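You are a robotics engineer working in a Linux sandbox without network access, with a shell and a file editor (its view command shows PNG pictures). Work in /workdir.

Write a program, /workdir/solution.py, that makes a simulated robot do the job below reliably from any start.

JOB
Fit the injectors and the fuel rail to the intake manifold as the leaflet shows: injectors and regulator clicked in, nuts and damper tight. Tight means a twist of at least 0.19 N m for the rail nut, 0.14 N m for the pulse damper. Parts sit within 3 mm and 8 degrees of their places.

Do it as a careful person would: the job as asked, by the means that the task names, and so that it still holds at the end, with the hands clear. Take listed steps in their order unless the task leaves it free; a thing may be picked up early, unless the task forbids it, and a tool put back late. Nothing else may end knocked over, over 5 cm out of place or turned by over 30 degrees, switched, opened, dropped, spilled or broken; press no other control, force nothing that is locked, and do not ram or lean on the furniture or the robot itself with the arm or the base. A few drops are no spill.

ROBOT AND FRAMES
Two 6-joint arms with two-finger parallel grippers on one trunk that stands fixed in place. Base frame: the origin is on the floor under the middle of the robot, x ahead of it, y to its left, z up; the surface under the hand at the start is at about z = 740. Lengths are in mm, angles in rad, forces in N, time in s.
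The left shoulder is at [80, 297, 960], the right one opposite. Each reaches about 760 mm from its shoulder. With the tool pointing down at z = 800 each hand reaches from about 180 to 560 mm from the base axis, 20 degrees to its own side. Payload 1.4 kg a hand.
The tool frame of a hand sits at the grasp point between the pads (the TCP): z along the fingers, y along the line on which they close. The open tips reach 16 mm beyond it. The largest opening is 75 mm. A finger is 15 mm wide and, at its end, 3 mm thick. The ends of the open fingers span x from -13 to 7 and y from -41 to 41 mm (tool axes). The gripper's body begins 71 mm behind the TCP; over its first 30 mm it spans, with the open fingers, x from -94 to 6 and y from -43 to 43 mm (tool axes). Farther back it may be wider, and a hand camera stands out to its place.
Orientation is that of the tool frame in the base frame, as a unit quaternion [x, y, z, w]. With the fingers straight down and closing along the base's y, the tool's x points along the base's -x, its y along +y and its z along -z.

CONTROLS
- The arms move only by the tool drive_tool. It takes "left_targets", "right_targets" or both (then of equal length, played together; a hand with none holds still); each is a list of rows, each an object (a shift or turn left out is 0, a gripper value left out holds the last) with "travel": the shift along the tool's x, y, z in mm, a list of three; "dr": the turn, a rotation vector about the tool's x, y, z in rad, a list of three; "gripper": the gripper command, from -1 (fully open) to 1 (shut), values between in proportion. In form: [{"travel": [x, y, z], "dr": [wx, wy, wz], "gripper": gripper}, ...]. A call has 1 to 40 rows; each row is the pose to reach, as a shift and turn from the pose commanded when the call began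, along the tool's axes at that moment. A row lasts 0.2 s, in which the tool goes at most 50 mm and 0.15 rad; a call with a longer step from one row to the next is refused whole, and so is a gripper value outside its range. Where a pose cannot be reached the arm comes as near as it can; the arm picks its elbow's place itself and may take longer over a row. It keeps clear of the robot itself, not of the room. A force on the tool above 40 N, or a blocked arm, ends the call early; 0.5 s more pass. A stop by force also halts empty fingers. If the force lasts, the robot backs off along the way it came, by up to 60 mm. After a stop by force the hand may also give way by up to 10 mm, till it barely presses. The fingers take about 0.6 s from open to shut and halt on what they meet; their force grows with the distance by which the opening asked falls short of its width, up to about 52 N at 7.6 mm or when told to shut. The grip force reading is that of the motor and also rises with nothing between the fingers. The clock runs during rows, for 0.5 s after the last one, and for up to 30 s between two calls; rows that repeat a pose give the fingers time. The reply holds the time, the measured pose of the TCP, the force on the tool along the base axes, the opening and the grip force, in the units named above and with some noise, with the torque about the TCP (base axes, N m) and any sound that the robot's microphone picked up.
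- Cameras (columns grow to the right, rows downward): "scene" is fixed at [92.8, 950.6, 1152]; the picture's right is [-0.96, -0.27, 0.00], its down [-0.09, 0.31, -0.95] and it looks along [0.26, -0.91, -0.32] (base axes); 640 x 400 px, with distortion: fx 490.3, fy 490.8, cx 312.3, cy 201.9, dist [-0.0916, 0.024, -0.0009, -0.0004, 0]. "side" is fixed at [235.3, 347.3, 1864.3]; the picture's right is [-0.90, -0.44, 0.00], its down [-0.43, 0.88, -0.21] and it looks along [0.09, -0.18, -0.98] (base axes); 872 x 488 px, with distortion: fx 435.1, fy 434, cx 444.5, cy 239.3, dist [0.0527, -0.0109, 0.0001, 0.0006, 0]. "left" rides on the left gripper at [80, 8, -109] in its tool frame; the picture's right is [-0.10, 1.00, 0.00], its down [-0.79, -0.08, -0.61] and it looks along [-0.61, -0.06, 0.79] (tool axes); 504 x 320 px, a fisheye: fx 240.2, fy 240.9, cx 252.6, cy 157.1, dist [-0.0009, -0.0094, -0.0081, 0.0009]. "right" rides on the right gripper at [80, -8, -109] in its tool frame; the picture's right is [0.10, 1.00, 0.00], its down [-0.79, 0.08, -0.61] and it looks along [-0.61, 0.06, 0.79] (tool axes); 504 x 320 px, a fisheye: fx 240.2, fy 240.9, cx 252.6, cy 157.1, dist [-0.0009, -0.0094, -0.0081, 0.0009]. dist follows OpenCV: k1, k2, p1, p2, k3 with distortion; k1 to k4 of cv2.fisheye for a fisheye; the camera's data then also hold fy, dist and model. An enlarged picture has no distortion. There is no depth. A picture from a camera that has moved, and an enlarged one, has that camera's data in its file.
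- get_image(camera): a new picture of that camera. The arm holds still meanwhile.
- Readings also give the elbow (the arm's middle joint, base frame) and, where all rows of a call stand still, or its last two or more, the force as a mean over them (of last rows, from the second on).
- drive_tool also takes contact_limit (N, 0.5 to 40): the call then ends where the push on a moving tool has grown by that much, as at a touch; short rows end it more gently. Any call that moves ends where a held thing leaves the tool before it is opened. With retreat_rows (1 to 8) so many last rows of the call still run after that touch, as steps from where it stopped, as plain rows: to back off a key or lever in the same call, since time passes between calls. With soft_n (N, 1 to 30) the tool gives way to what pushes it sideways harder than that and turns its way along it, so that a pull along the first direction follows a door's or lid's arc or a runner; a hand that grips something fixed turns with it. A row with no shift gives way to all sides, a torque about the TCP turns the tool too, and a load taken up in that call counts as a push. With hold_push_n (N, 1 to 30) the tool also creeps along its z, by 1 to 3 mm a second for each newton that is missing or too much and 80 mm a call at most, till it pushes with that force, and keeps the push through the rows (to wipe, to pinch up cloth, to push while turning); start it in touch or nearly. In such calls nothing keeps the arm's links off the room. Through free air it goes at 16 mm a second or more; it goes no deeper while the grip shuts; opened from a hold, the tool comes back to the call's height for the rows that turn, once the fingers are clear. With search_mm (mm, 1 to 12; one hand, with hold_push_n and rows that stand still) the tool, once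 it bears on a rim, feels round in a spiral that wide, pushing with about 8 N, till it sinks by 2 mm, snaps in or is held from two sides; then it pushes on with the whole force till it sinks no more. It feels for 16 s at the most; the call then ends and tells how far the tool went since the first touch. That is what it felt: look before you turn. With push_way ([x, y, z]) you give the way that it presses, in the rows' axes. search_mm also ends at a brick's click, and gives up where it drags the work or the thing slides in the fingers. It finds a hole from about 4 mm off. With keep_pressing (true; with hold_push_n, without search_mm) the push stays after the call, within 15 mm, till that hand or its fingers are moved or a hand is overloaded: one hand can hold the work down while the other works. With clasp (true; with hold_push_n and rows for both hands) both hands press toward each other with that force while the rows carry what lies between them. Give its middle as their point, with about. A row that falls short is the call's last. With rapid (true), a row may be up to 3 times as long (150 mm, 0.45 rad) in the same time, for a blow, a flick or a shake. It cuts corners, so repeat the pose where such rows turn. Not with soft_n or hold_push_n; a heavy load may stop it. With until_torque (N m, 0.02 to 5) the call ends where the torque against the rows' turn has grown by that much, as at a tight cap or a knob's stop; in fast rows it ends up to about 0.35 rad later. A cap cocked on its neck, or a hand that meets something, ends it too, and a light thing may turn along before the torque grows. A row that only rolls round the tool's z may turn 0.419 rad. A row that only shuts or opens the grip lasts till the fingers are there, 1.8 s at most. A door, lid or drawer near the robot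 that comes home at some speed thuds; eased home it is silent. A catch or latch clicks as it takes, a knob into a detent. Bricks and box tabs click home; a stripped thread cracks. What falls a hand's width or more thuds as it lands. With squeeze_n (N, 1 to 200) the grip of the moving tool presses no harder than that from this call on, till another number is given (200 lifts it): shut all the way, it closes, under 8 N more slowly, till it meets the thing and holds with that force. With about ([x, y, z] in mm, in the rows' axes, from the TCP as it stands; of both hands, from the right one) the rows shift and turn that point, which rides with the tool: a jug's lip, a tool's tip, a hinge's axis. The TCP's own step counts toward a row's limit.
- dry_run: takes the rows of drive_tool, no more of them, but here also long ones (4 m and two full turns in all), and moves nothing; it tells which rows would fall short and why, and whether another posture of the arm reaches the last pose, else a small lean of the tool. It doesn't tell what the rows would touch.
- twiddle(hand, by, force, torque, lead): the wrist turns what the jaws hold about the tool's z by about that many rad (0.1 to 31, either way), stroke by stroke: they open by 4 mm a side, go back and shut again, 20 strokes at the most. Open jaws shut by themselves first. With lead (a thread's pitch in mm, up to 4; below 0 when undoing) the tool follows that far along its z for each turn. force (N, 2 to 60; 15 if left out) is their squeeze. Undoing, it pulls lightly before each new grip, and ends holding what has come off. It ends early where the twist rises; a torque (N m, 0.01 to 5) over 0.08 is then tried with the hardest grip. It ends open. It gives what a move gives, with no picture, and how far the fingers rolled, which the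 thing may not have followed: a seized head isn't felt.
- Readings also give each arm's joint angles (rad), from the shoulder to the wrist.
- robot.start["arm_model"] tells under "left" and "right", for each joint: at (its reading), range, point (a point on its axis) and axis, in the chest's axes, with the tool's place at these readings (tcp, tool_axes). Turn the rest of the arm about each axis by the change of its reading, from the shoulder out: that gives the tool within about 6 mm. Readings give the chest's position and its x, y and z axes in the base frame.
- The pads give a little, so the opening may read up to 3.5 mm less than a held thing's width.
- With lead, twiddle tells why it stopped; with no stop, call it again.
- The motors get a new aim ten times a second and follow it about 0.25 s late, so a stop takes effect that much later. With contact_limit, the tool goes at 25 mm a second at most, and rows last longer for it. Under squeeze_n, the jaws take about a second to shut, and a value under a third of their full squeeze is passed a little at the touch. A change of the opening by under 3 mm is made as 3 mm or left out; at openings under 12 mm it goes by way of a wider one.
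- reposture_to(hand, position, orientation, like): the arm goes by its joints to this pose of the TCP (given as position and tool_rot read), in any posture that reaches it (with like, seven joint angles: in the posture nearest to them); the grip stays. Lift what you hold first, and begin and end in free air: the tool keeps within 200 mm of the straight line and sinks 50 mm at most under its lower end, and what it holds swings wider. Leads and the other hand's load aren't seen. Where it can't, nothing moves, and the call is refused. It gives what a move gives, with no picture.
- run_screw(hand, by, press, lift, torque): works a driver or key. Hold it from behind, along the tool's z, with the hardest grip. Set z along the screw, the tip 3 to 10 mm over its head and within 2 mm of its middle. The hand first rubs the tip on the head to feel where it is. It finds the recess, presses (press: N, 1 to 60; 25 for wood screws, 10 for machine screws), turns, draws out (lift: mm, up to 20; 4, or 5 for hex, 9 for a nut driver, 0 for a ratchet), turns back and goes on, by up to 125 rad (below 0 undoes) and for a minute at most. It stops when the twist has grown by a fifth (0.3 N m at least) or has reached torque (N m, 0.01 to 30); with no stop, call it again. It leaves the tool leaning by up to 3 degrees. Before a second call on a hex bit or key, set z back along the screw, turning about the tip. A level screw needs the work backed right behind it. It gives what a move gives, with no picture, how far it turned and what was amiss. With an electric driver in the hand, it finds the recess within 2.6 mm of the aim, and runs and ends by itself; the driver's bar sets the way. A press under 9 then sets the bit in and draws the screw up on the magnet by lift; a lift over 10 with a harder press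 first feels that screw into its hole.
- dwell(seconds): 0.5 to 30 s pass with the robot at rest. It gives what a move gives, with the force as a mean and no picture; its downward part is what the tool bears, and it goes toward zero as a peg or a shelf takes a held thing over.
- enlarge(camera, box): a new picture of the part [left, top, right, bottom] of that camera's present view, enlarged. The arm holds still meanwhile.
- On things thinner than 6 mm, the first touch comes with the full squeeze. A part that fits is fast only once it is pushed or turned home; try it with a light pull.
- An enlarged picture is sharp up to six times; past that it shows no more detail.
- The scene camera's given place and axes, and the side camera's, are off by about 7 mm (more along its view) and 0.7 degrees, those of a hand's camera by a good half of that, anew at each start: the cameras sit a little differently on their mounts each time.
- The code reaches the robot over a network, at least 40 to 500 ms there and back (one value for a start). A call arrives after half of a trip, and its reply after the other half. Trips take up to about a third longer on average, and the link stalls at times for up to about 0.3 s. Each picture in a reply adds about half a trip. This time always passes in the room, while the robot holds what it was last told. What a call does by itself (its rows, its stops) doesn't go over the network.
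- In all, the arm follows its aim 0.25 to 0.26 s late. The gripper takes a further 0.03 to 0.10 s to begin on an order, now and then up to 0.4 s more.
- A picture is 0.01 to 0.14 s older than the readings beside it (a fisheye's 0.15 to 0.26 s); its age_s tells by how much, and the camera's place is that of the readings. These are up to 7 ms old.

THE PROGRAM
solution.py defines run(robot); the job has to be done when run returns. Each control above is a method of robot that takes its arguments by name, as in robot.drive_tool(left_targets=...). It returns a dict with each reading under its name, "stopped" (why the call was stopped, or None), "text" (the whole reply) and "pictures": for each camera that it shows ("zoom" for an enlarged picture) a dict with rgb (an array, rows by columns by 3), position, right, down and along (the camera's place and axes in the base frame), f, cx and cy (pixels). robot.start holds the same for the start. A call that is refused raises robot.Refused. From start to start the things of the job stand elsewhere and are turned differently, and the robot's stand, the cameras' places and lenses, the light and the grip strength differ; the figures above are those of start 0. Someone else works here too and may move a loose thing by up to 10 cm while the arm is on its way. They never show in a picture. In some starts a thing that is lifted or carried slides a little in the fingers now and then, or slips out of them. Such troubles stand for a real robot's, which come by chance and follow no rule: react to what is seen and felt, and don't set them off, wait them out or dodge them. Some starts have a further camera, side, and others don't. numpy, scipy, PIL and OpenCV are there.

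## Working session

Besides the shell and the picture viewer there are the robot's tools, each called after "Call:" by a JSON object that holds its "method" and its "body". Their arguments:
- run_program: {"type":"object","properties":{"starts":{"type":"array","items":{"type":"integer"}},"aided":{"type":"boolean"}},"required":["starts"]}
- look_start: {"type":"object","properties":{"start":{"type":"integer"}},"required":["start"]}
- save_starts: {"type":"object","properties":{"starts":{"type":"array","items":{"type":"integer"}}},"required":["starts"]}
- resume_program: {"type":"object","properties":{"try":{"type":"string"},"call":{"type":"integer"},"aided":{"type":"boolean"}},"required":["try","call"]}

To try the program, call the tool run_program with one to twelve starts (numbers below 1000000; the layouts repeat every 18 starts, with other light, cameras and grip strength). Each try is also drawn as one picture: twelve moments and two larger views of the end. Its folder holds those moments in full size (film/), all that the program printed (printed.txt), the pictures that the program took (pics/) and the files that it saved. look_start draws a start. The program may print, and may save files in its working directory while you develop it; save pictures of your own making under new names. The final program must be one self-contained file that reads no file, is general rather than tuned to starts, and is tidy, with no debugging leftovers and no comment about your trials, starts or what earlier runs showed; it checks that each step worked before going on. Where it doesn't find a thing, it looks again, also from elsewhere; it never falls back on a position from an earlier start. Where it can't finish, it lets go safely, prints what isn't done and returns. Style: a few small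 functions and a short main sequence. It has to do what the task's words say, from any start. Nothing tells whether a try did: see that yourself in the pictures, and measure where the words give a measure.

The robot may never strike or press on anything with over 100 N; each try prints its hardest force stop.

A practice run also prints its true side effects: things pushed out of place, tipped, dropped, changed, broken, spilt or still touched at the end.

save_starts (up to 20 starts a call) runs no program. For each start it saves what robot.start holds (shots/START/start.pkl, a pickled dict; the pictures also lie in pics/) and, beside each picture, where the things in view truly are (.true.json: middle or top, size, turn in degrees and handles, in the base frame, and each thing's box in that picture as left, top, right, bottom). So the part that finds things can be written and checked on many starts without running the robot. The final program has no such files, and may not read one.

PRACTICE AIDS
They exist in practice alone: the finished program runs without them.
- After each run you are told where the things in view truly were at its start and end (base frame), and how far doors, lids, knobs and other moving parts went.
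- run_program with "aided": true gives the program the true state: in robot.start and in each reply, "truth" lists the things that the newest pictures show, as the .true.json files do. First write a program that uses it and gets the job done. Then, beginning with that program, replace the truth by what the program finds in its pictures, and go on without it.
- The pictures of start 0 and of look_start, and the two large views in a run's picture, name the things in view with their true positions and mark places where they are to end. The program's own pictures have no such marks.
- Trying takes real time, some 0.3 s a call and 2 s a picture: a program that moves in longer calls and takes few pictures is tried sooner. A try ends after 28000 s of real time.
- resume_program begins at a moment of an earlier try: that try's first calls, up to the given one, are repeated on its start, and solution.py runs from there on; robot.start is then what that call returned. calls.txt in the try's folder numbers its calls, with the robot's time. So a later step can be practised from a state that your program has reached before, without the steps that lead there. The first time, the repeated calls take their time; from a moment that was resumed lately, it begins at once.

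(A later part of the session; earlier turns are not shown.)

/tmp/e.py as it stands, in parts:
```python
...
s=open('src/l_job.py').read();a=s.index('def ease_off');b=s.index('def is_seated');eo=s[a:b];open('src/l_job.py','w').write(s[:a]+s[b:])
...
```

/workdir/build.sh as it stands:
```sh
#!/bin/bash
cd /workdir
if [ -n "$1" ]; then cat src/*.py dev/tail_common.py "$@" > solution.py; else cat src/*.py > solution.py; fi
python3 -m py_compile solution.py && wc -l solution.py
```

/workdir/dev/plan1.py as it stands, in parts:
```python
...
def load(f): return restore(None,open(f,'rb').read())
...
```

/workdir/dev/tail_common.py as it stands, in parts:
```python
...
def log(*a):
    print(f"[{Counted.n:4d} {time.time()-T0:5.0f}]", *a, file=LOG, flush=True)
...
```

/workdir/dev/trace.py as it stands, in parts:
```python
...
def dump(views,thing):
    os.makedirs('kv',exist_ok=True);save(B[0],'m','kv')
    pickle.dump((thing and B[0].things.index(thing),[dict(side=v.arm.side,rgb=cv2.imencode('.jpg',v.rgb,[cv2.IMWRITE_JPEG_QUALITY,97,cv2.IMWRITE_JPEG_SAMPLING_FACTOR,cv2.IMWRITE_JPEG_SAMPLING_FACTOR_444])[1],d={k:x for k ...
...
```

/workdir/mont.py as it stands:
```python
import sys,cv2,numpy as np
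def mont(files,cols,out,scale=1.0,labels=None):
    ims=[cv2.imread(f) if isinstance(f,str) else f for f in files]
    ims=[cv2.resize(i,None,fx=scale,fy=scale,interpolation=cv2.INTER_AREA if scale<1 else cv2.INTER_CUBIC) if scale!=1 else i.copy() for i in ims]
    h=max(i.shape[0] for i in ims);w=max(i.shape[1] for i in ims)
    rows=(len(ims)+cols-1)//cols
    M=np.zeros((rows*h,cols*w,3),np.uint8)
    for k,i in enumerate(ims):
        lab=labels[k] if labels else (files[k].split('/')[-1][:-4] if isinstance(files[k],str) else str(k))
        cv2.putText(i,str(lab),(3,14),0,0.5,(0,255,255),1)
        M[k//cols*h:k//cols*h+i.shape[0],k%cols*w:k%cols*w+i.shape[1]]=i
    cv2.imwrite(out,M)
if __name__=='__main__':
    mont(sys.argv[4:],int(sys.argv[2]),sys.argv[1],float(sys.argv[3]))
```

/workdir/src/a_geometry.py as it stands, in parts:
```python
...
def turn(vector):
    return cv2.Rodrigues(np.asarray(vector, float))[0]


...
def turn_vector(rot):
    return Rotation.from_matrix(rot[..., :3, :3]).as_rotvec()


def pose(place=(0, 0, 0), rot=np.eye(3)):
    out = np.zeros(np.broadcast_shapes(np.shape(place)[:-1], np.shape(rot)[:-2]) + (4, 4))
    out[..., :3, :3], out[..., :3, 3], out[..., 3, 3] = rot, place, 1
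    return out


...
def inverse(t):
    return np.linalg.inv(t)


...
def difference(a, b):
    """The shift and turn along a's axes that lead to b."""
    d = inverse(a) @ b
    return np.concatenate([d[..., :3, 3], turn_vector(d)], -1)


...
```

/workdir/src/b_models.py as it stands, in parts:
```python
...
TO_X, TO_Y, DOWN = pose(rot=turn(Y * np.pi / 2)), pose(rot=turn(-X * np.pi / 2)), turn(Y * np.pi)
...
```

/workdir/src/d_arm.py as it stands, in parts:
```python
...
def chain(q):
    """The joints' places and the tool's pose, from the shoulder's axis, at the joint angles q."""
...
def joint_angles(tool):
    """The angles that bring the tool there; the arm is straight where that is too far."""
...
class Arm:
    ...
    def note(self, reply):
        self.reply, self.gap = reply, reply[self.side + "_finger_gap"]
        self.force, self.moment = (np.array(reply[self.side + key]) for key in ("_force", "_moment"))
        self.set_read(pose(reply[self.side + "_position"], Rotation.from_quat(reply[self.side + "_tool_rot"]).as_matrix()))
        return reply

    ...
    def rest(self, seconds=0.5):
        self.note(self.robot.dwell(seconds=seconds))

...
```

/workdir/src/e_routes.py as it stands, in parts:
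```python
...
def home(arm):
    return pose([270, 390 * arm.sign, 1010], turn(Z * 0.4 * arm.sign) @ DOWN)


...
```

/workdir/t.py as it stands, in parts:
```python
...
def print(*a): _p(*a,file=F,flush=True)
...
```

```bash
cd /workdir; awk -F'[][ ]+' '$2>=1179' runs/022_start0/log.txt | cut -c1-230; ls runs/022_start0/ov | awk '$1>"1200"' | tr '\n' ' '; ls runs/022_start0/film
```

```text
[1179   416]   measure 0.60 0.2s r[-1.2  0.6  0.2] [ 26.6  88.  136.3] z[-0.02 -0.01  1.  ] x[-0.38  0.93 -0.  ]
[1179   416]   seated True 1 true [451.0, 88.0, 883.0] 22.0 0
[1179   417] grip right regulator h23 t1.80 [ 138.3 -287.6   18.6] z[ 0.42 -0.88 -0.23] x[0.91 0.42 0.05]
[1184   421]   look right regulator 0.36 moved [-5.   3.5  0.1] [ 133.3 -284.5   19.7] z[ 0.42 -0.87 -0.25] x[ 0.9   0.44 -0.03]
[1190   423]   look right regulator 0.62 moved [ 0.3 -2.7  1.7] [ 133.6 -287.    20.9] z[ 0.42 -0.88 -0.24] x[0.9  0.43 0.02]
[1196   425]     gripped right tcp [ 143.5 -307.    16. ] F [-6.5 -1.7 -0.1] M [ 0.01 -0.03  0.02] gap 34.8 
[1199   427]   hold right 0.64 [-0.2  0.7 -1.3 -0.1  0.3 -0.6] gap 34.8
[1203   430]   hold right 0.62 [ 0.2 -0.4 -0.1 -0.3 -0.3  1.3] gap 34.8
[1203   431] grip left regulator h35 t0.90 [-82.8  13.3 204.5] z[-0.95 -0.22 -0.23] x[ 0.32 -0.6  -0.73]
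[1208   435]   look left regulator 0.61 moved [-1.  -3.  -4.6] [-83.7  10.2 199.8] z[-0.95 -0.22 -0.23] x[ 0.31 -0.61 -0.73]
[1212   437]   look left regulator 0.61 moved [1.1 1.4 0.1] [-82.5  11.7 199.7] z[-0.95 -0.22 -0.23] x[ 0.31 -0.62 -0.72]
[1216   439]     gripped left tcp [-114.6    4.2  192.7] F [-0.2 -1.7 -0.1] M [ 0.   -0.04  0.08] gap 26.7 
[1221   443]   hold left 0.67 [-0.8  0.4  0.5  0.9  1.5 -0.1] gap 26.7
[1229   451]   measure 0.55 0.4s l[-1.1 -0.8 -3.7] r[-2.6 -1.4 -0.5] hold[ 1.3 -0.2 -0.2 -0.5 -0.4 -3.2] [  -2.8 -161.6  150.6] z[ 0.02 -0.02  1.  ] x[-0.06 -1.   -0.02]
[1240   458]   measure 0.55 0.4s l[1.  0.8 1.1] r[-0.1 -0.2 -0.2] hold[ 0.6 -0.   0.   0.3 -0.5 -1.6] [   2.6 -160.1  157.9] z[-0.01  0.01  1.  ] x[-0.02 -1.    0.01]
[1251   465]   measure 0.53 0.4s l[ 0.4  0.5 -0.9] r[ 0.1 -0.1 -0.1] hold[ 0.  -0.2 -0.  -0.3  0.2  1. ] [  -0.6 -159.1  147.7] z[ 0.01 -0.01  1.  ] x[ 0.02 -1.   -0.01]
[1259   470]   measure 0.51 0.4s l[-1.5 -0.9  0.6] r[-0.1  0.2  0.2] hold[-0.1  0.1  0.   0.1 -0.   0.2] [  -1.5 -161.3  152. ] z[-0.  0.  1.] x[ 0. -1.  0.]
[1270   476]   measure 0.51 0.4s l[-0.4 -0.1 -0.2] r[-0.  0. -0.] hold[ 0.1 -0.  -0.  -0.  -0.  -0.3] [   0.5 -161.   152.1] z[0.   0.01 1.  ] x[-0.   -1.    0.01]
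[1281   483]   measure 0.54 0.4s l[1.1 0.9 0.2] r[ 0.1  0.3 -0.1] hold[ 0.1 -0.   0.  -0.1 -0.1 -0.6] [   1.7 -160.7  152.6] z[-0.    0.01  1.  ] x[-0.01 -1.    0.01]
[1282   486]     push7  False left tcp [   2.3 -161.8  178.5] F [-1.7  5.8  7. ] M [0.17 0.11 0.02] gap 26.5 load [   2.2 -164.2  143.8] z[0.   0.03 1.  ] x[-0.02 -1.    0.03]
[1293   496]   measure 0.57 0.4s l[ 1.2 -0.1 -0.9] r[-0.9 -0.8  0.4] hold[-3.6 -0.7  0.4 -0.9  4.2  0.1] [   1.4 -156.2  156.8] z[ 0.02 -0.08  1.  ] x[ 0.   -1.   -0.08]
[1304   503]   measure 0.50 0.8s l[-2.  -2.   0.5] r[-0.3 -0.1  0.1] hold[-0.3 -0.1 -0.  -0.1  0.5  2.2] [  -1.5 -161.5  153. ] z[ 0.01 -0.01  1.  ] x[ 0.03 -1.   -0.01]
[1315   509]   measure 0.51 0.4s l[ 0.6  0.5 -0. ] r[-0.1  0.2 -0.2] hold[ 0.   0.1  0.1  0.1 -0.4 -0.6] [   0.4 -160.   153.6] z[0.01 0.01 1.  ] x[-0.02 -1.    0.01]
[1324   517]   measure 0.49 2.6s l[ 0.5  0.4 -0.3] r[ 0.  -0.   0.1] hold[ 0.1  0.   0.   0.1 -0.1  0.8] [   0.8 -159.6  149.9] z[ 0.01 -0.    1.  ] x[ 0.01 -1.   -0.  ]
[1325   522]     push7  False left tcp [   2.5 -163.2  177. ] F [-3.7  6.6  6.6] M [0.16 0.07 0.02] gap 26.5 load [   1.9 -164.2  142.7] z[0.01 0.02 1.  ] x[ 0.   -1.    0.02]
[1326   526]    !! drive_tool stopped in row 5 (left hand): it sank and bears again, or is held from two sides; the commanded pose is now the measured one {} ['the left tool went since the first touch: [-0.1, -0.3, -5.9]', 'stoppe
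[1326   526]     push8 {'search_mm': 3} False left tcp [   2.1 -164.   173.5] F [-2.1  5.   1.6] M [-0.15  0.05 -0.02] gap 26.5 load [   1.7 -167.1  139.3] z[0.01 0.08 1.  ] x[-0.01 -1.    0.08]
[1327   528]     push24  False left tcp [   1.5 -167.1  166.1] F [-5.8 18.4 20. ] M [0.76 0.16 0.19] gap 26.5 load [   0.6 -171.3  132.1] z[0.02 0.11 0.99] x[-0.03 -0.99  0.12]
[1328   532]     push30  False left tcp [   1.7 -166.6  159.3] F [-4.4 16.7 28.5] M [ 3.22  0.23 -0.14] gap 26.5 load [   0.7 -170.6  125.2] z[0.03 0.11 0.99] x[-0.03 -0.99  0.11]
[1328   532] Traceback (most recent call last):
  File "solution.py", line 1907, in run
    try: body(bench)
         ~~~~^^^^^^^
  File "solution.py", line 1933, in body
    while len(s.open_seats(b)): fit_part(b,s)
                                ~~~~~~~~^^^^^
  File "solution.py", line 1873, in g
    r = f(*a, **k); after(r, *a, **k); return r
  File "solution.py", line 1789, in fit_part
    raise Trouble(f"the {step.kind.name} does not click in")
<run_path>.Trouble: the regulator does not click in
1203_hold0.jpg 1208_look.jpg 1212_look.jpg 1221_hold0.jpg 1229_m1.jpg 1229_m3.jpg 1240_m1.jpg 1240_m3.jpg 1251_m1.jpg 1251_m3.jpg 1259_m1.jpg 1259_m3.jpg 1270_m1.jpg 1270_m3.jpg 1281_m1.jpg 1281_m3.jpg 1293_m1.jpg 1293_m3.jpg 1304_m1.jpg 1304_m3.jpg 1315_m1.jpg 1315_m3.jpg 1324_m0.jpg 1324_m1.jpg 1324_m2.jpg 1324_m3.jpg 00_1110s.png
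01_1168s.png
02_1232s.png
03_1297s.png
04_1374s.png
05_1447s.png
06_1605s.png
07_1690s.png
08_1784s.png
09_1881s.png
10_1980s.png
11_2004s.png
```

View /workdir/runs/022_start0/film.png

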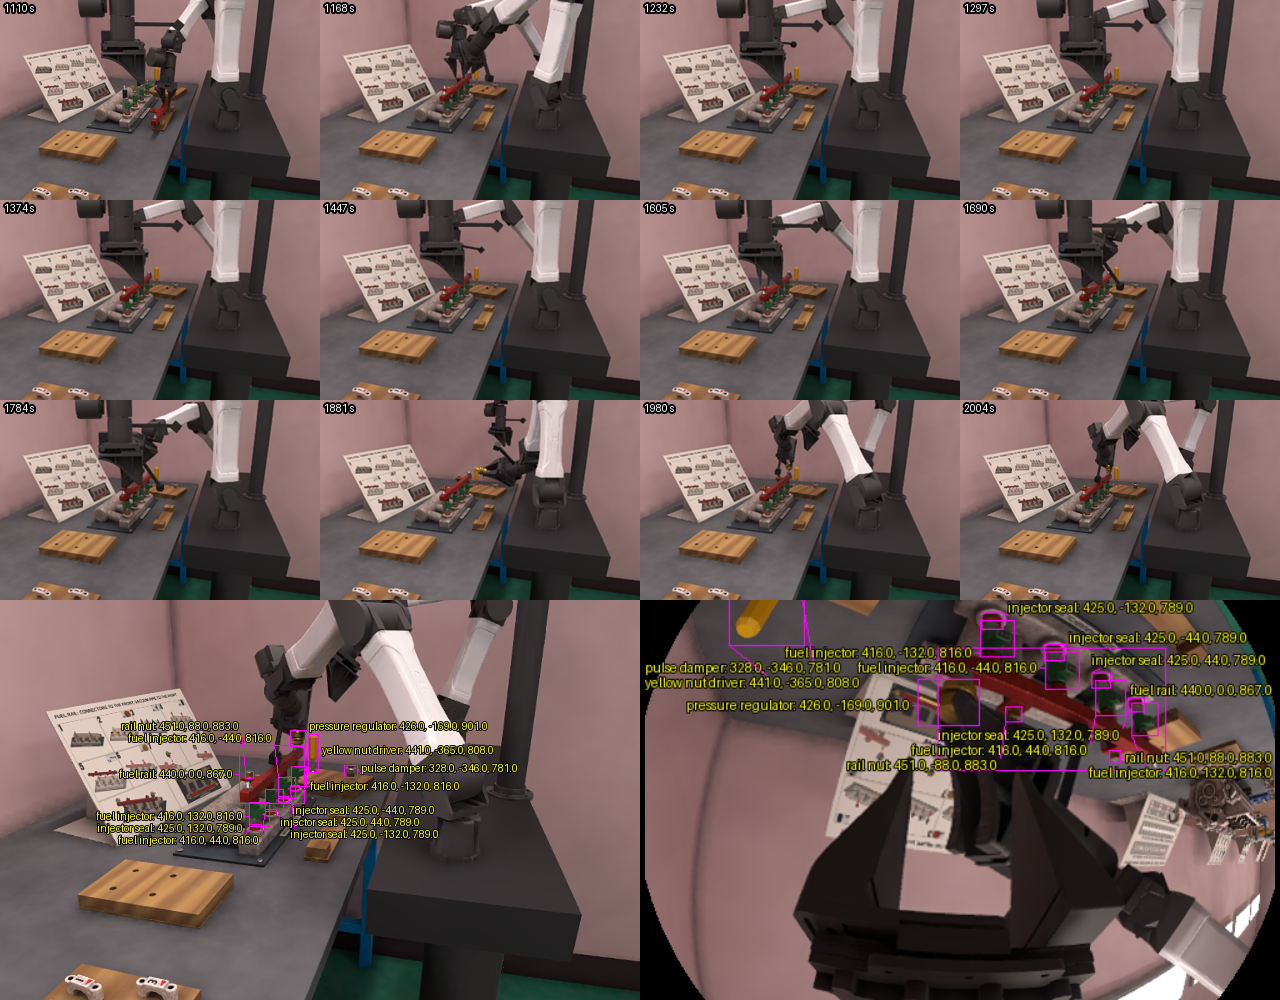

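```bash
cd /workdir; python3 mont.py /tmp/m.png 3 0.9 runs/022_start0/ov/{1281_m1,1281_m3,1293_m3,1324_m1,1324_m2,1324_m3}.jpg; sed -n 1278,1330p runs/022_start0/calls.txt | cut -c1-200 | tail -8
```

```text
1321 1985.6 s enlarge
1322 1987.0 s dwell
1323 1987.3 s get_image
1324 1987.7 s enlarge
1325 1994.4 s drive_tool
1326 1999.5 s drive_tool
1327 2001.3 s drive_tool
1328 2003.5 s drive_tool
```

View /tmp/m.png

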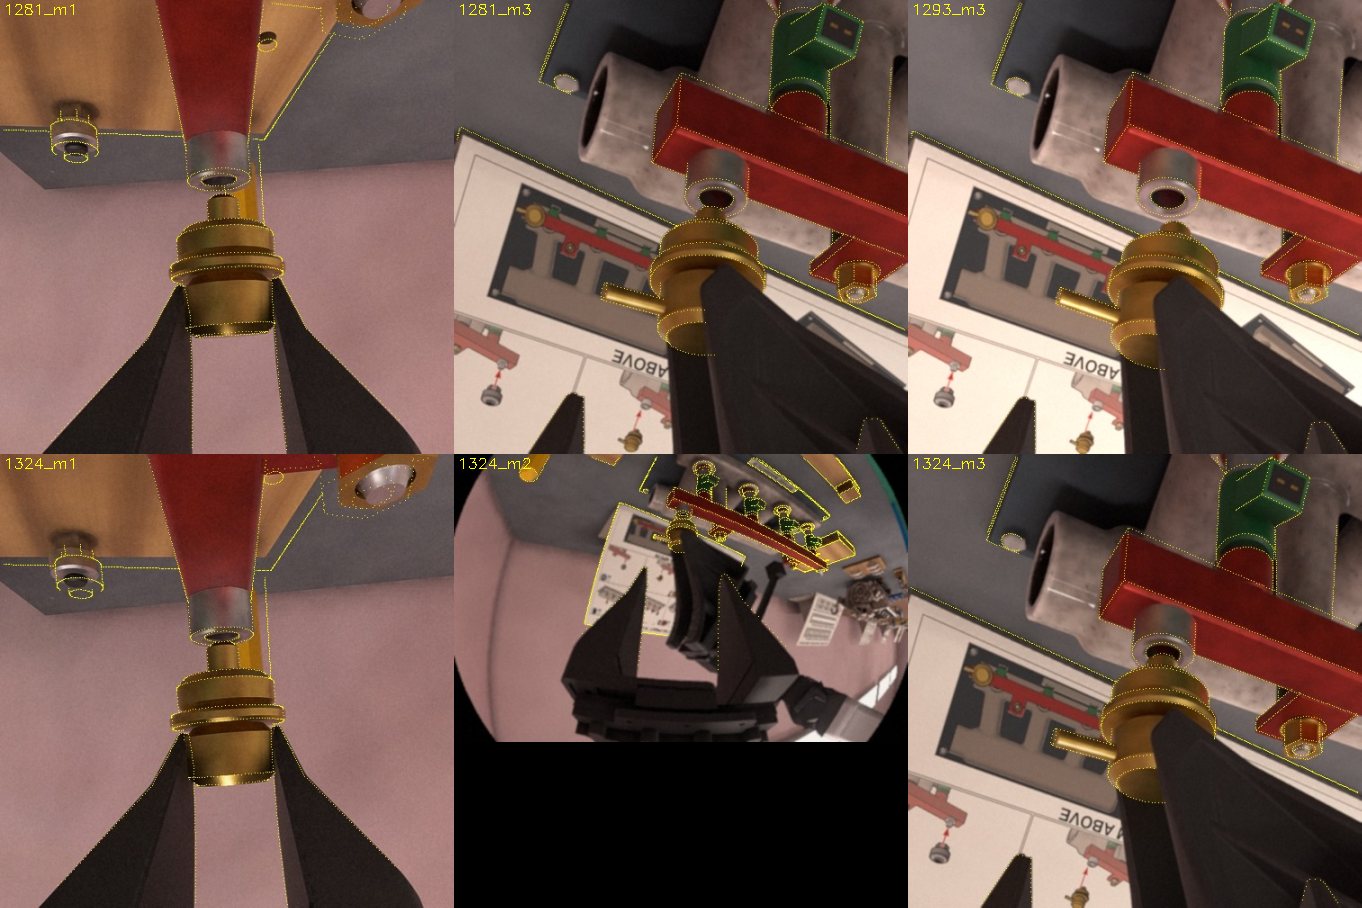

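```bash
cd /workdir; cat > dev/f2.py <<'E'
def body(b):
    out=[]
    for arm in b.arms:
        aim=[arm.read.copy()]
        def go(qs,tag):
            P=arm.shoulder@chain(np.array(qs))[1]
            st_=difference(aim[0],P)
            r=arm.robot.drive_tool(**{arm.side+'_targets':[dict(travel=s[:3].tolist(),dr=s[3:].tolist()) for s in st_]})
            arm.note(r);aim[0]=P[-1]
            out.append(dict(side=arm.side,tag=tag,cmd=np.array(qs[-1]),q=arm.q.copy(),F=arm.force,M=arm.moment,J=r[arm.side+'_joint angles'],t=r['time_s'],stop=r['stopped']))
            if len(out)==1: log(r['text'])
        for k,(x,y,z,tilt) in enumerate([(400,250,1000,0),(560,150,960,.5),(620,100,950,.9)]):
            q0=joint_angles(inverse(arm.shoulder)@pose([x,y*arm.sign,z],turn(Z*-.3*arm.sign)@DOWN@turn(-Y*tilt)))
            qa=joint_angles(inverse(arm.shoulder)@aim[0])
            go(list(np.linspace(qa,q0,21)[1:]),(k,'go'))
            d=np.array([1,1,1,2,2,2])*.003
            for n in [1,2,3,4,5,6,7,8,7,6,5,4,3,2,1,0,-1,-2,-3,-4,-5,-6,-7,-8,-7,-6,-5,-4,-3,-2,-1,0,1,2,3]:
                go([q0+n*d]*3,(k,n))
            for _ in range(2):
                arm.rest(2);out.append(dict(side=arm.side,tag=(k,'rest'),cmd=out[-1]['cmd'],q=arm.q.copy(),F=arm.force,M=arm.moment,J=0,t=0,stop=0))
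            for n in [-10,10,8,12,-3,-1,-6,0,20,-20,0]:
                go([q0+n*d],(k,'j',n))
        qa=joint_angles(inverse(arm.shoulder)@aim[0]);go(list(np.linspace(qa,joint_angles(inverse(arm.shoulder)@home(arm)),21)[1:]),'home')
    pickle.dump(out,open('fr.pkl','wb'))
E
./build.sh dev/trace.py dev/f2.py
```

```text
1951 solution.py
```

Call:
{"method": "run_program", "body": {"starts": [0], "aided": true}}

```text
start 0: the program ran to its end; ended at 59 s after 39 calls; force stops 0; side effects: none; picture: runs/023_start0/film.png
truly, at the start (base frame, mm): injector seal middle [427.0, 391.0, 772.0], turned -90.0 degrees; injector seal middle [452.0, 359.0, 772.0], turned -90.0 degrees; injector seal middle [428.0, 327.0, 772.0], turned -90.0 degrees; injector seal middle [452.0, 295.0, 772.0], turned -90.0 degrees; rail spacer middle [319.0, -248.0, 783.0], turned -103.0 degrees; rail spacer middle [308.0, -297.0, 783.0], turned -103.0 degrees; fuel rail middle [314.0, 38.0, 777.0], turned -90.0 degrees; fuel injector middle [364.0, 306.0, 749.0], turned -13.0 degrees; fuel injector middle [533.0, 253.0, 749.0], turned -42.0 degrees; fuel injector middle [297.0, 401.0, 749.0], turned -86.0 degrees; fuel injector middle [378.0, 73.0, 753.0], turned -173.0 degrees; rail nut middle [377.0, -261.0, 771.0], turned -103.0 degrees; rail nut middle [366.0, -310.0, 771.0], turned -103.0 degrees; pressure regulator middle [573.0, -301.0, 758.0], turned 25.0 degrees; pulse damper middle [328.0, -346.0, 781.0], turned -103.0 degrees; yellow nut driver middle [441.0, -365.0, 808.0], turned -103.0 degrees
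truly, at the end (base frame, mm): injector seal middle [427.0, 391.0, 772.0], turned -90.0 degrees; injector seal middle [452.0, 359.0, 772.0], turned -90.0 degrees; injector seal middle [428.0, 327.0, 772.0], turned -90.0 degrees; injector seal middle [452.0, 295.0, 772.0], turned -90.0 degrees; rail spacer middle [319.0, -248.0, 783.0], turned -103.0 degrees; rail spacer middle [308.0, -297.0, 783.0], turned -103.0 degrees; fuel rail middle [314.0, 38.0, 777.0], turned -90.0 degrees; fuel injector middle [364.0, 306.0, 749.0], turned -13.0 degrees; fuel injector middle [533.0, 253.0, 749.0], turned -42.0 degrees; fuel injector middle [297.0, 401.0, 749.0], turned -86.0 degrees; fuel injector middle [378.0, 73.0, 753.0], turned -173.0 degrees; rail nut middle [377.0, -261.0, 771.0], turned -103.0 degrees; rail nut middle [366.0, -310.0, 771.0], turned -103.0 degrees; pressure regulator middle [573.0, -301.0, 758.0], turned 25.0 degrees; pulse damper middle [328.0, -346.0, 781.0], turned -103.0 degrees; yellow nut driver middle [441.0, -365.0, 808.0], turned -103.0 degrees
 in call
    r = getattr(self.robot, name)(**k)
    return self._answer()
           ~~~~~~~~~~~~^^
Refused: row 1 steps farther than a row can; nothing moved
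```

```bash
cd /workdir; sed -i 's/r=arm.robot.drive_tool(\*\*{arm.side+._targets.:\[dict(travel=s\[:3\].tolist(),dr=s\[3:\].tolist()) for s in st_\]})/r=arm.robot.drive_tool(**{arm.side+"_targets":[dict(travel=s[:3].tolist(),dr=s[3:].tolist()) for s in st_]},rapid=len(tag)==3)/; s/8,12,-3,-1,-6,0,20,-20,0\]/8,12,-3,-1,-6,0,10,-10,0]/' dev/f2.py; ./build.sh dev/trace.py dev/f2.py; head -30 runs/023_start0/log.txt | cut -c1-200
```

```text
1951 solution.py
[   1     1] time_s: 4.8
left_position: [399.8, 250.1, 1000.7]
left_tool_rot: [0.147, 0.989, 0.0, 0.002]
left_force: [-6.6, 0.5, -1.5]
left_moment: [-0.02, -0.04, 0.04]
left_finger_gap: 75.1
left_grip_force: 0.1
left_joint angles: [0.162, 0.463, 0.0, 1.171, 1.504, 1.569, -0.133]
left_elbow: [195.9, 278.0, 1196.0]
right_position: [400.6, -300.3, 884.2]
right_tool_rot: [-0.001, 1.0, -0.001, 0.003]
right_force: [0.8, -0.4, 0.4]
right_moment: [0.03, -0.01, 0.04]
right_finger_gap: 75.1
right_grip_force: 0.1
right_joint angles: [0.0, 0.473, 0.0, 1.62, 1.042, 1.573, -0.002]
right_elbow: [200.0, -299.8, 1195.0]
left joints allow a turn about the tool's z of: [1.92, -2.269]
chest position: [0.1, 0.1, 960.1]
chest axes: [[1.0, 0.0, 0.0], [0.0, 1.0, 0.0], [0.0, 0.0, 1.0]]
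[  39    15] Traceback (most recent call last):
  File "solution.py", line 1906, in run
    try: body(bench)
         ~~~~^^^^^^^
  File "solution.py", line 1949, in body
    go([q0+n*d],(k,'j',n))
    ~~^^^^^^^^^^^^^^^^^^^^
  File "solution.py", line 1935, in go
    r=arm.robot.drive_tool(**{arm.side+'_targets':[dict(travel=s[:3].tolist(),dr=s[3:].tolist()) for s in st_]})
  File "solution.py", line 1821, in call
```

Call:
{"method": "run_program", "body": {"starts": [0], "aided": true}}

```text
start 0: the program ran to its end; ended at 430 s after 296 calls; force stops 0; side effects: none; picture: runs/024_start0/film.png
truly, at the start (base frame, mm): injector seal middle [427.0, 391.0, 772.0], turned -90.0 degrees; injector seal middle [452.0, 359.0, 772.0], turned -90.0 degrees; injector seal middle [428.0, 327.0, 772.0], turned -90.0 degrees; injector seal middle [452.0, 295.0, 772.0], turned -90.0 degrees; rail spacer middle [319.0, -248.0, 783.0], turned -103.0 degrees; rail spacer middle [308.0, -297.0, 783.0], turned -103.0 degrees; fuel rail middle [314.0, 38.0, 777.0], turned -90.0 degrees; fuel injector middle [364.0, 306.0, 749.0], turned -13.0 degrees; fuel injector middle [533.0, 253.0, 749.0], turned -42.0 degrees; fuel injector middle [297.0, 401.0, 749.0], turned -86.0 degrees; fuel injector middle [378.0, 73.0, 753.0], turned -173.0 degrees; rail nut middle [377.0, -261.0, 771.0], turned -103.0 degrees; rail nut middle [366.0, -310.0, 771.0], turned -103.0 degrees; pressure regulator middle [573.0, -301.0, 758.0], turned 25.0 degrees; pulse damper middle [328.0, -346.0, 781.0], turned -103.0 degrees; yellow nut driver middle [441.0, -365.0, 808.0], turned -103.0 degrees
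truly, at the end (base frame, mm): injector seal middle [427.0, 391.0, 772.0], turned -90.0 degrees; injector seal middle [452.0, 359.0, 772.0], turned -90.0 degrees; injector seal middle [428.0, 327.0, 772.0], turned -90.0 degrees; injector seal middle [452.0, 295.0, 772.0], turned -90.0 degrees; rail spacer middle [319.0, -248.0, 783.0], turned -103.0 degrees; rail spacer middle [308.0, -297.0, 783.0], turned -103.0 degrees; fuel rail middle [314.0, 38.0, 777.0], turned -90.0 degrees; fuel injector middle [364.0, 306.0, 749.0], turned -13.0 degrees; fuel injector middle [533.0, 253.0, 749.0], turned -42.0 degrees; fuel injector middle [297.0, 401.0, 749.0], turned -86.0 degrees; fuel injector middle [378.0, 73.0, 753.0], turned -173.0 degrees; rail nut middle [377.0, -261.0, 771.0], turned -103.0 degrees; rail nut middle [366.0, -310.0, 771.0], turned -103.0 degrees; pressure regulator middle [573.0, -301.0, 758.0], turned 25.0 degrees; pulse damper middle [328.0, -346.0, 781.0], turned -103.0 degrees; yellow nut driver middle [441.0, -365.0, 808.0], turned -103.0 degrees
```

```bash
cd /workdir; cat dev/lib.py | head -20; cat > dev/f3.py <<'E'
import sys;sys.path.insert(0,'dev')
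from lib import *
import pickle
np.set_printoptions(suppress=True,precision=2,linewidth=200)
D=pickle.load(open('runs/024_start0/fr.pkl','rb'))
def jac(q):
    T=chain(q)[1];J=np.array([difference(T,chain(q+e)[1])/1e-5 for e in np.eye(6)*1e-5]).T
    return np.vstack([T[:3,:3]@J[:3]/1000,T[:3,:3]@J[3:]])
for d in D:
    if d['side']==sys.argv[1] and d['tag'][0]==int(sys.argv[2]):
        tau=jac(d['q']).T@np.r_[d['F'],d['M']]
        print(f"{str(d['tag'][1:]):12s}",np.round((d['cmd']-d['q'])*1000,1),tau)
E
python3 dev/f3.py left 2
```

```text
import glob,pickle,sys,os,json
sys.path.insert(0,'/workdir')
from mont import mont
for f in sorted(glob.glob('/workdir/src/*.py')): exec(compile(open(f).read(),f,'exec'))
np.set_printoptions(suppress=True,precision=2,linewidth=170)
def draw(view,items,im=None,k=1,col=(0,255,255),step=1.0,screens=()):
    if im is None: im=cv2.resize(view.rgb[...,::-1],None,fx=k,fy=k,interpolation=cv2.INTER_CUBIC) if k!=1 else view.rgb[...,::-1].copy()
    for shape,T in items:
        o=Outline(view,shape,inverse(view.at)@T,[(s,inverse(view.at)@t) for s,t in screens],step)
        for p in (o.origin+.5)*k-.5:
            x,y=int(round(p[0])),int(round(p[1]))
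            if 0<=y<im.shape[0] and 0<=x<im.shape[1]: im[y,x]=col
    return im
def tri(obs):
    A=np.zeros((3,3));b=np.zeros(3)
    for v,p in obs:
        r=v.rays([p])[0];M=np.eye(3)-np.outer(r,r);A+=M;b+=M@v.at[:3,3]
    x=np.linalg.solve(A,b)
    return x,[round(float(norm(v.project(x)-p)),1) for v,p in obs]
class Bag: pass
('go',)      [  2.2   8.   -7.2  25.1  15.5 -13.6] [-0.    0.17  0.38  0.29 -0.01  0.02]
(1,)         [  3.2   9.6 -15.5  36.5  20.9  -8.5] [ 0.36  0.53  0.78  0.49 -0.13  0.06]
(2,)         [  4.9  13.9 -23.5  41.3  21.9  -6.8] [ 0.31 -0.33 -0.28 -0.12 -0.08 -0.01]
(3,)         [  5.5  15.3 -25.7  45.9  22.3  -6.5] [-0.19  0.05  0.31  0.23  0.03 -0.03]
(4,)         [  4.9  17.7 -30.5  49.1  23.4  -7.4] [-0.06 -0.45 -0.76 -0.5   0.02 -0.03]
(5,)         [  5.5  17.4 -29.1  47.2  22.7  -8.3] [-0.35 -0.89 -0.71 -0.33  0.08 -0.03]
(6,)         [  4.2  15.6 -20.7  37.6  19.5  -7.5] [-0.16 -0.17  0.08  0.11  0.07  0.  ]
(7,)         [  4.1  15.6 -19.2  37.1  19.5  -7.5] [-0.21 -0.27 -0.22 -0.09  0.07 -0.03]
(8,)         [  4.1  18.  -24.7  42.   19.6  -7.8] [-0.24 -0.11  0.15  0.18  0.04 -0.02]
(7,)         [  4.1  13.1 -12.9  26.6  15.6 -13.9] [ 0.68  0.57  1.05  0.69 -0.2   0.06]
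(6,)         [  4.2  12.5 -19.2  32.7  17.1 -10.3] [-0.25  0.19  0.54  0.41  0.08 -0.03]
(5,)         [  2.9  12.1 -23.3  36.4  13.4 -12.2] [ 0.22  0.38  0.16  0.04 -0.04  0.03]
(4,)         [  5.   13.7 -26.2  40.7  17.3 -12.6] [-0.03 -0.27 -0.68 -0.48  0.02 -0.03]
(3,)         [  1.6  11.8 -24.6  37.6  12.8 -13.6] [ 0.16 -0.04  0.24  0.21 -0.03  0.01]
(2,)         [  1.7  11.5 -23.1  37.3  15.1 -10.6] [ 0.56 -0.18 -0.48 -0.34 -0.16  0.02]
(1,)         [  2.8   9.8 -18.6  33.3  16.2 -10.4] [ 0.01 -0.16 -0.6  -0.47  0.03  0.  ]
(0,)         [  4.1  11.4 -21.6  36.2  17.8 -10.8] [ 0.77  0.32 -0.46 -0.47 -0.17  0.03]
(-1,)        [  1.5   9.4 -17.3  35.   13.  -11.5] [-0.01  0.2  -0.51 -0.5  -0.01 -0.01]
(-2,)        [  2.6   8.9  -9.9  27.9  14.4 -11.9] [-0.04  0.51  0.7   0.42  0.01  0.02]
(-3,)        [  2.5  11.1 -16.8  31.6  13.1 -12. ] [ 0.4   0.47  0.67  0.42 -0.1   0.05]
(-4,)        [  3.9  12.  -18.5  35.5  16.5 -11.2] [ 0.5  -0.03  0.29  0.24 -0.14  0.04]
(-5,)        [  4.8  11.1 -15.6  32.4  15.3 -12.7] [ 0.08  0.36  0.78  0.54 -0.04  0.03]
(-6,)        [  4.3  10.4 -20.   32.7  15.1 -13.5] [ 0.33  0.3   0.05 -0.06 -0.05  0.05]
(-7,)        [  5.4   9.6 -20.2  32.1  19.6 -13.4] [ 0.41  0.21  0.36  0.24 -0.14  0.08]
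(-8,)        [  5.8  13.  -30.4  45.2  19.4 -12.6] [ 0.22 -0.08 -0.12 -0.06 -0.04  0.08]
(-7,)        [  3.1  15.6 -24.3  40.2  14.7 -12. ] [-0.3  -0.74 -0.72 -0.37  0.07 -0.05]
(-6,)        [  6.8  14.6 -20.5  37.1  23.3  -5. ] [ 0.15  0.58  0.9   0.56 -0.05 -0.01]
(-5,)        [  5.7  16.2 -25.7  42.1  20.5  -6.1] [ 0.59 -0.59 -0.64 -0.36 -0.21  0.02]
(-4,)        [  5.3  16.1 -24.3  43.9  19.6  -5.4] [-0.55 -1.01 -0.92 -0.44  0.12 -0.11]
(-3,)        [  5.6  11.8 -17.   38.1  24.  -10.7] [ 0.21 -0.5  -0.11  0.05 -0.1   0.  ]
(-2,)        [  5.9  13.2 -23.3  46.9  23.7 -10.2] [ 0.   -0.06 -0.07 -0.04 -0.04 -0.01]
(-1,)        [  4.6  12.  -17.2  38.8  20.7 -11. ] [ 0.18 -0.54 -1.3  -0.9  -0.03 -0.01]
(0,)         [  2.9  11.8 -17.7  41.1  17.1 -10.3] [-0.45 -0.54 -1.18 -0.82  0.15 -0.08]
(1,)         [  3.1  14.5 -28.8  50.4  18.5 -10.5] [ 0.53 -0.34 -0.64 -0.44 -0.17  0.04]
(2,)         [  2.2   9.9 -13.3  37.7  19.1 -10.8] [-0.29 -0.82 -0.56 -0.22  0.1  -0.04]
(3,)         [  2.3  13.3 -27.   47.3  17.8 -11.9] [-0.19 -0.5  -1.04 -0.7   0.04 -0.02]
('rest',)    [  2.4  13.6 -28.   47.9  17.9 -11.8] [ 0.18  0.01 -0.17 -0.13 -0.09 -0.01]
('rest',)    [  2.2  13.7 -28.2  48.   17.7 -12. ] [-0.58  0.05 -0.42 -0.35  0.15 -0.06]
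('j', -10)   [  6.2   8.5 -11.3  26.4  19.  -16. ] [-0.06 -0.04 -0.62 -0.46  0.05  0.04]
('j', 10)    [ -0.6  14.   -9.   32.2  16.8 -11.3] [ 0.3  -1.16 -0.44  0.02 -0.1   0.01]
('j', 8)     [ -1.2   8.6  -5.3  21.1  13.  -13.7] [-0.37  0.65  0.94  0.56  0.13 -0.  ]
('j', 12)    [  0.6  14.7 -13.5  32.   17.1  -8. ] [-0.15 -0.19 -1.43 -1.15  0.02 -0.04]
('j', -3)    [  8.   10.   -8.5  25.8  17.  -10.8] [-0.19  0.23  1.36  1.07  0.02  0.01]
('j', -1)    [  6.3  12.1 -10.5  34.3  18.9  -8.4] [-0.36 -1.35 -1.48 -0.8   0.1  -0.03]
('j', -6)    [  3.9   4.9  -9.6  25.2  15.5 -11.5] [ 0.74  0.01 -0.33 -0.29 -0.19  0.07]
('j', 0)     [  4.   11.7 -15.   37.4  21.6  -6.7] [-0.38  0.7   1.84  1.29  0.11 -0.03]
('j', 10)    [ -0.3  10.2 -10.9  38.4  16.   -8.5] [-0.48  0.51  1.66  1.24  0.11 -0.11]
('j', -10)   [  8.3  16.1 -27.7  38.4  18.7 -12. ] [-0.39 -0.49 -1.92 -1.4   0.2  -0.11]
('j', 0)     [  6.6  16.5 -26.1  47.7  26.   -6.8] [-0.13 -0.29 -0.88 -0.64  0.05 -0.04]
```

```bash
cd /workdir; cat > dev/f3.py <<'E'
import sys;sys.path.insert(0,'dev')
from lib import *
import pickle
np.set_printoptions(suppress=True,precision=1,linewidth=200)
D=pickle.load(open('runs/024_start0/fr.pkl','rb'))
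for side in ('left','right'):
  for k in range(3):
    S=[d for d in D if d['side']==side and d['tag'][0]==k]
    C=np.array([chain(d['cmd'])[1] for d in S]);R=np.array([chain(d['q'])[1] for d in S])
    e=R[:,:3,3]-C[:,:3,3];r=turn_vector(R[:,:3,:3]@np.swapaxes(C[:,:3,:3],1,2))*1000
    print(side,k,'mean',e[1:36].mean(0),r[1:36].mean(0),'sd',e[1:36].std(0),r[1:36].std(0),'jump sd',e[38:].std(0),r[38:].std(0))
    if (side,k) in(('left',0),):
        for d,a,b in zip(S,e,r): print(f"{str(d['tag'][1:]):12s}",a,b,d['F'],(d['cmd']-d['q'])*1000)
E
python3 dev/f3.py
```

```text
left 0 mean [ 0.3 -0.1 -1.6] [  0.3 -13.9  -0. ] sd [2.  0.5 0.9] [3.2 6.5 3.4] jump sd [1.8 0.8 1.6] [ 6.  10.6  3.4]
('go',)      [-0.2  0.1  0.7] [-0.6 -4.   4.9] [-6.6  0.5 -1.5] [-0.7  4.6 -3.3  2.7  0.1  4.2]
(1,)         [ 1.2 -0.4  0.3] [-1.3 -7.9 -0.3] [ 0.9 -0.9  1.7] [ 0.5  2.6 -1.4  6.8 -0.   0.2]
(2,)         [ 2.3 -0.6  0.4] [ -0.2 -14.2   4.9] [-1.7  0.8  0. ] [ 0.8  4.  -1.8 11.9  1.9  5.7]
(3,)         [ 5.2 -1.   0.2] [  2.9 -20.7  -0.5] [-2.3 -0.1 -1.3] [ 3.2 -3.1  9.  14.1  6.   2.8]
(4,)         [ 4.2 -0.3 -1. ] [ -0.9 -20.    0.4] [ 1.8 -0.3  0.3] [-0.1  2.5 -3.6 21.   2.1  0.4]
(5,)         [ 4.3 -0.6 -1.7] [  3.2 -22.4   5. ] [2.2 0.  0. ] [ 2.   4.4 -8.6 26.1  6.2  7.3]
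(6,)         [ 3.3  0.1 -1.7] [  1.2 -24.   -0.5] [ 2.3 -0.2  0.4] [  0.6  11.1 -17.8  30.4   4.6   0.4]
(7,)         [ 2.3 -0.2 -2.1] [ -0.4 -25.4   4.1] [ 2.6 -0.6  0.4] [  0.5  17.  -27.8  36.2   2.9   4.9]
(8,)         [ 4.5 -0.7 -3.3] [  2.8 -33.7   0.4] [0.3 0.  0.1] [  3.4  15.8 -28.6  46.    7.1   4.3]
(7,)         [ 2.1 -0.7 -3.2] [ -2.4 -23.2  -4. ] [-0.9  0.1 -1.7] [  2.1  16.2 -31.4  38.4   1.1  -1.9]
(6,)         [ 2.  -0.9 -2.4] [ -2.4 -21.4  -0.4] [-1.9  0.2 -1. ] [  2.   14.5 -26.2  33.2   0.6   1.6]
(5,)         [ 1.6 -0.3 -2.6] [ -4.1 -15.3  -5.1] [ 0.1  0.1 -0.3] [  0.1  11.1 -23.3  27.8  -1.5  -5. ]
(4,)         [ 0.2 -0.2 -1.4] [  0.4 -12.1   2.3] [-1.8 -0.3 -1.6] [  1.   12.4 -21.5  21.    2.1   3.4]
(3,)         [-0.4  0.3 -1.1] [ -5.8 -11.2  -0.4] [-2.7  0.8 -1.2] [ -2.2  15.6 -25.2  21.5  -3.9  -2.8]
(2,)         [-0.8  0.1 -1.9] [ 0.7 -8.2  0.6] [ 0.6 -0.2 -0.5] [  0.7  14.  -26.8  20.9   1.9   1.4]
(1,)         [-1.2  0.2 -2.1] [-1.  -6.  -4.3] [2.3 0.  0.3] [  0.4  13.7 -27.7  20.   -0.   -3.9]
(0,)         [-1.4  0.3 -1.8] [-2.9 -5.6 -1. ] [ 2.9 -1.2  1.4] [ -0.9  14.5 -27.5  19.   -1.9  -1.9]
(-1,)        [-1.3 -0.2 -2. ] [-4.6 -5.3 -6.4] [-0.3  1.7 -1.4] [  0.2  14.1 -27.6  19.5  -3.7  -6.2]
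(-2,)        [-0.9 -0.2 -2.9] [ 4.  -4.3 -3.2] [-0.7  0.9 -1.4] [  3.3  10.6 -26.9  19.9   4.7  -0. ]
(-3,)        [-0.7 -0.3 -2.5] [ 1.6 -9.9 -0.5] [ 2.3 -0.1  1. ] [  2.5  15.2 -31.   25.2   3.3   1.9]
(-4,)        [-1.7 -0.4 -2.1] [ 0.4 -9.3 -7.7] [-4.2  1.1 -2.7] [  3.2  19.5 -36.   25.7   1.8  -4.6]
(-5,)        [-1.2 -0.4 -1.2] [-2.9 -8.6 -5.2] [-3.3  1.  -0.5] [  1.5  16.2 -27.1  20.1  -1.6  -3.7]
(-6,)        [-1.   0.3 -1.7] [ -2.5 -10.4  -0.8] [-0.4  0.3  0.3] [ -0.6  18.1 -32.1  24.7  -0.7  -1.3]
(-7,)        [-1.2  0.6 -2.3] [-3.4 -7.9  1.7] [1.  0.3 0.5] [ -1.9  17.6 -34.   24.8  -1.9  -0. ]
(-8,)        [-1.   0.4 -2.2] [-4.3 -9.2 -3.9] [ 0.2 -0.4 -0.8] [ -1.3  18.5 -34.8  26.4  -3.   -4.9]
(-7,)        [-0.5  0.3 -1.3] [ -2.1 -14.1  -0.3] [-1.8  0.1 -1.4] [ -0.2  19.8 -32.8  27.2   0.4  -0.6]
(-6,)        [-0.4  0.7 -1.4] [  1.1 -13.    1.3] [-2.3 -0.8 -1.6] [ -0.3  17.4 -29.9  25.    3.5   0.8]
(-5,)        [-0.4 -0.3 -1.5] [  2.4 -11.6   4.8] [-2.3  0.5 -1.1] [  2.5  14.5 -26.   22.2   4.9   7. ]
(-4,)        [-1.  -0.5 -2.4] [  5.5 -14.3   2.2] [ 3.1 -1.7  0.6] [  4.9  20.4 -38.2  30.7   8.3   6.7]
(-3,)        [-1.6 -0.4 -1.9] [-0.4 -9.6  1.4] [ 4.6 -1.6  1.4] [  2.1  18.7 -33.5  24.3   1.4   3.5]
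(-2,)        [-0.9 -0.1 -1.2] [  4.4 -14.6   4.7] [-2.8  0.1 -1.5] [  3.2  19.8 -32.1  25.8   7.    7.7]
(-1,)        [-0.8 -0.2 -0.8] [  6.1 -15.   -0.1] [-2.3  0.2 -0.6] [  4.6  19.1 -29.3  23.8   8.6   4.3]
(0,)         [-0.6  0.7 -0.6] [  7.8 -15.3   4.9] [-0.4 -0.3  0.6] [  2.4  18.6 -27.6  22.9  10.2   7.2]
(1,)         [-0.7  0.9 -1.1] [  1.5 -16.4   3.9] [-2.5 -1.5 -0.2] [ -0.8  21.7 -33.7  28.    4.    3.2]
(2,)         [-0.7  0.6 -0.9] [  1.7 -14.5  -1.4] [-2.9  0.  -1. ] [  0.5  19.6 -30.   24.4   4.   -0.8]
(3,)         [-1.   0.6 -1.9] [  4.2 -12.7   3.4] [-3.  -0.5 -1.2] [  1.1  19.1 -33.6  26.6   5.9   4.7]
('rest',)    [-1.   0.6 -1.9] [  4.2 -12.7   3.4] [-2.7 -0.3 -0.9] [  1.1  19.1 -33.6  26.6   5.9   4.7]
('rest',)    [-0.9  0.6 -1.9] [  4.2 -12.7   3.4] [-2.2 -0.6  0.4] [  1.1  18.6 -32.9  26.3   5.9   4.6]
('j', -10)   [-1.2 -1.2 -1.6] [-5.9 -8.1 -1.5] [ 5.4 -0.8  1.9] [  1.8  16.2 -29.4  22.1  -4.1   0.8]
('j', 10)    [ 3.4 -0.9 -4.5] [ -4.3 -37.7   3.8] [ 0.4 -0.4  0.6] [  0.9  25.5 -45.7  58.4   0.3   4.7]
('j', 8)     [ 2.2 -0.6 -4.2] [ -6.3 -26.3  -3.2] [ 2.6 -0.8 -0.7] [  0.2  20.1 -40.   46.6  -2.4  -3.2]
('j', 12)    [ 5.  -1.3 -4.1] [  7.9 -50.5   7.5] [ 4.6 -1.4  0.2] [  6.5  29.4 -46.4  67.1  12.7  15.7]
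('j', -3)    [-0.1 -0.7 -2.6] [  4.6 -30.5   1.4] [ 4.4 -1.4  1.1] [  6.   33.6 -55.8  51.3  10.2   6.9]
('j', -1)    [-0.3 -0.6 -2.1] [ 10.7 -37.9   7.8] [ 4.8 -1.3  2.8] [  8.4  40.6 -62.8  57.5  17.4  15.6]
('j', -6)    [-0.6 -0.4 -2. ] [  8.3 -32.2   5.4] [-1.5  1.  -1.6] [  7.1  36.8 -59.2  52.   15.1  11.2]
('j', 0)     [ 0.9 -0.8 -0.1] [  9.8 -41.9   4.9] [ 2.9 -0.8  1.8] [  8.5  38.  -50.1  51.8  17.   13. ]
('j', 10)    [ 0.2 -2.6 -1.2] [  5.  -43.2   5.3] [-2.6 -0.1 -0.6] [ 10.5  41.6 -55.   56.5   9.4  16.8]
('j', -10)   [-0.8 -0.2  0.1] [  7.2 -30.1   0.7] [ 0.2  0.1 -2.2] [  6.6  34.6 -49.   42.1  13.8   5.5]
('j', 0)     [0.5 0.9 0.2] [  6.2 -39.4   4.9] [-1.5  0.   0.4] [  2.5  38.8 -50.2  49.2  12.7   7.1]
left 1 mean [2.1 0.1 3.6] [  8.2 -34.4   3.3] sd [0.6 0.4 1. ] [1.8 3.5 2.3] jump sd [1.4 1.  1.2] [2.2 5.7 3.1]
left 2 mean [2.6 0.2 5. ] [  7.8 -34.6   4.2] sd [0.8 0.5 1.3] [2.1 4.3 3. ] jump sd [1.8 1.5 1.6] [2.6 5.9 3.1]
right 0 mean [ 3.3  0.4 -2.4] [  6.9 -26.3   0.6] sd [5.1 1.2 1.2] [ 4.5 16.6  2.7] jump sd [4.9 1.2 1.9] [ 9.8 20.7  4.1]
right 1 mean [ 3.9  1.6 10.3] [ 26.4 -40.7   6.5] sd [0.8 0.5 1. ] [3.2 2.8 3. ] jump sd [1.2 1.7 0.6] [2.3 3.9 4.3]
right 2 mean [ 3.8  2.  13.4] [ 25.7 -40.6   7. ] sd [0.9 0.6 1.1] [2.3 3.7 2.6] jump sd [1.5 0.9 2.2] [2.7 5.  3.3]
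```

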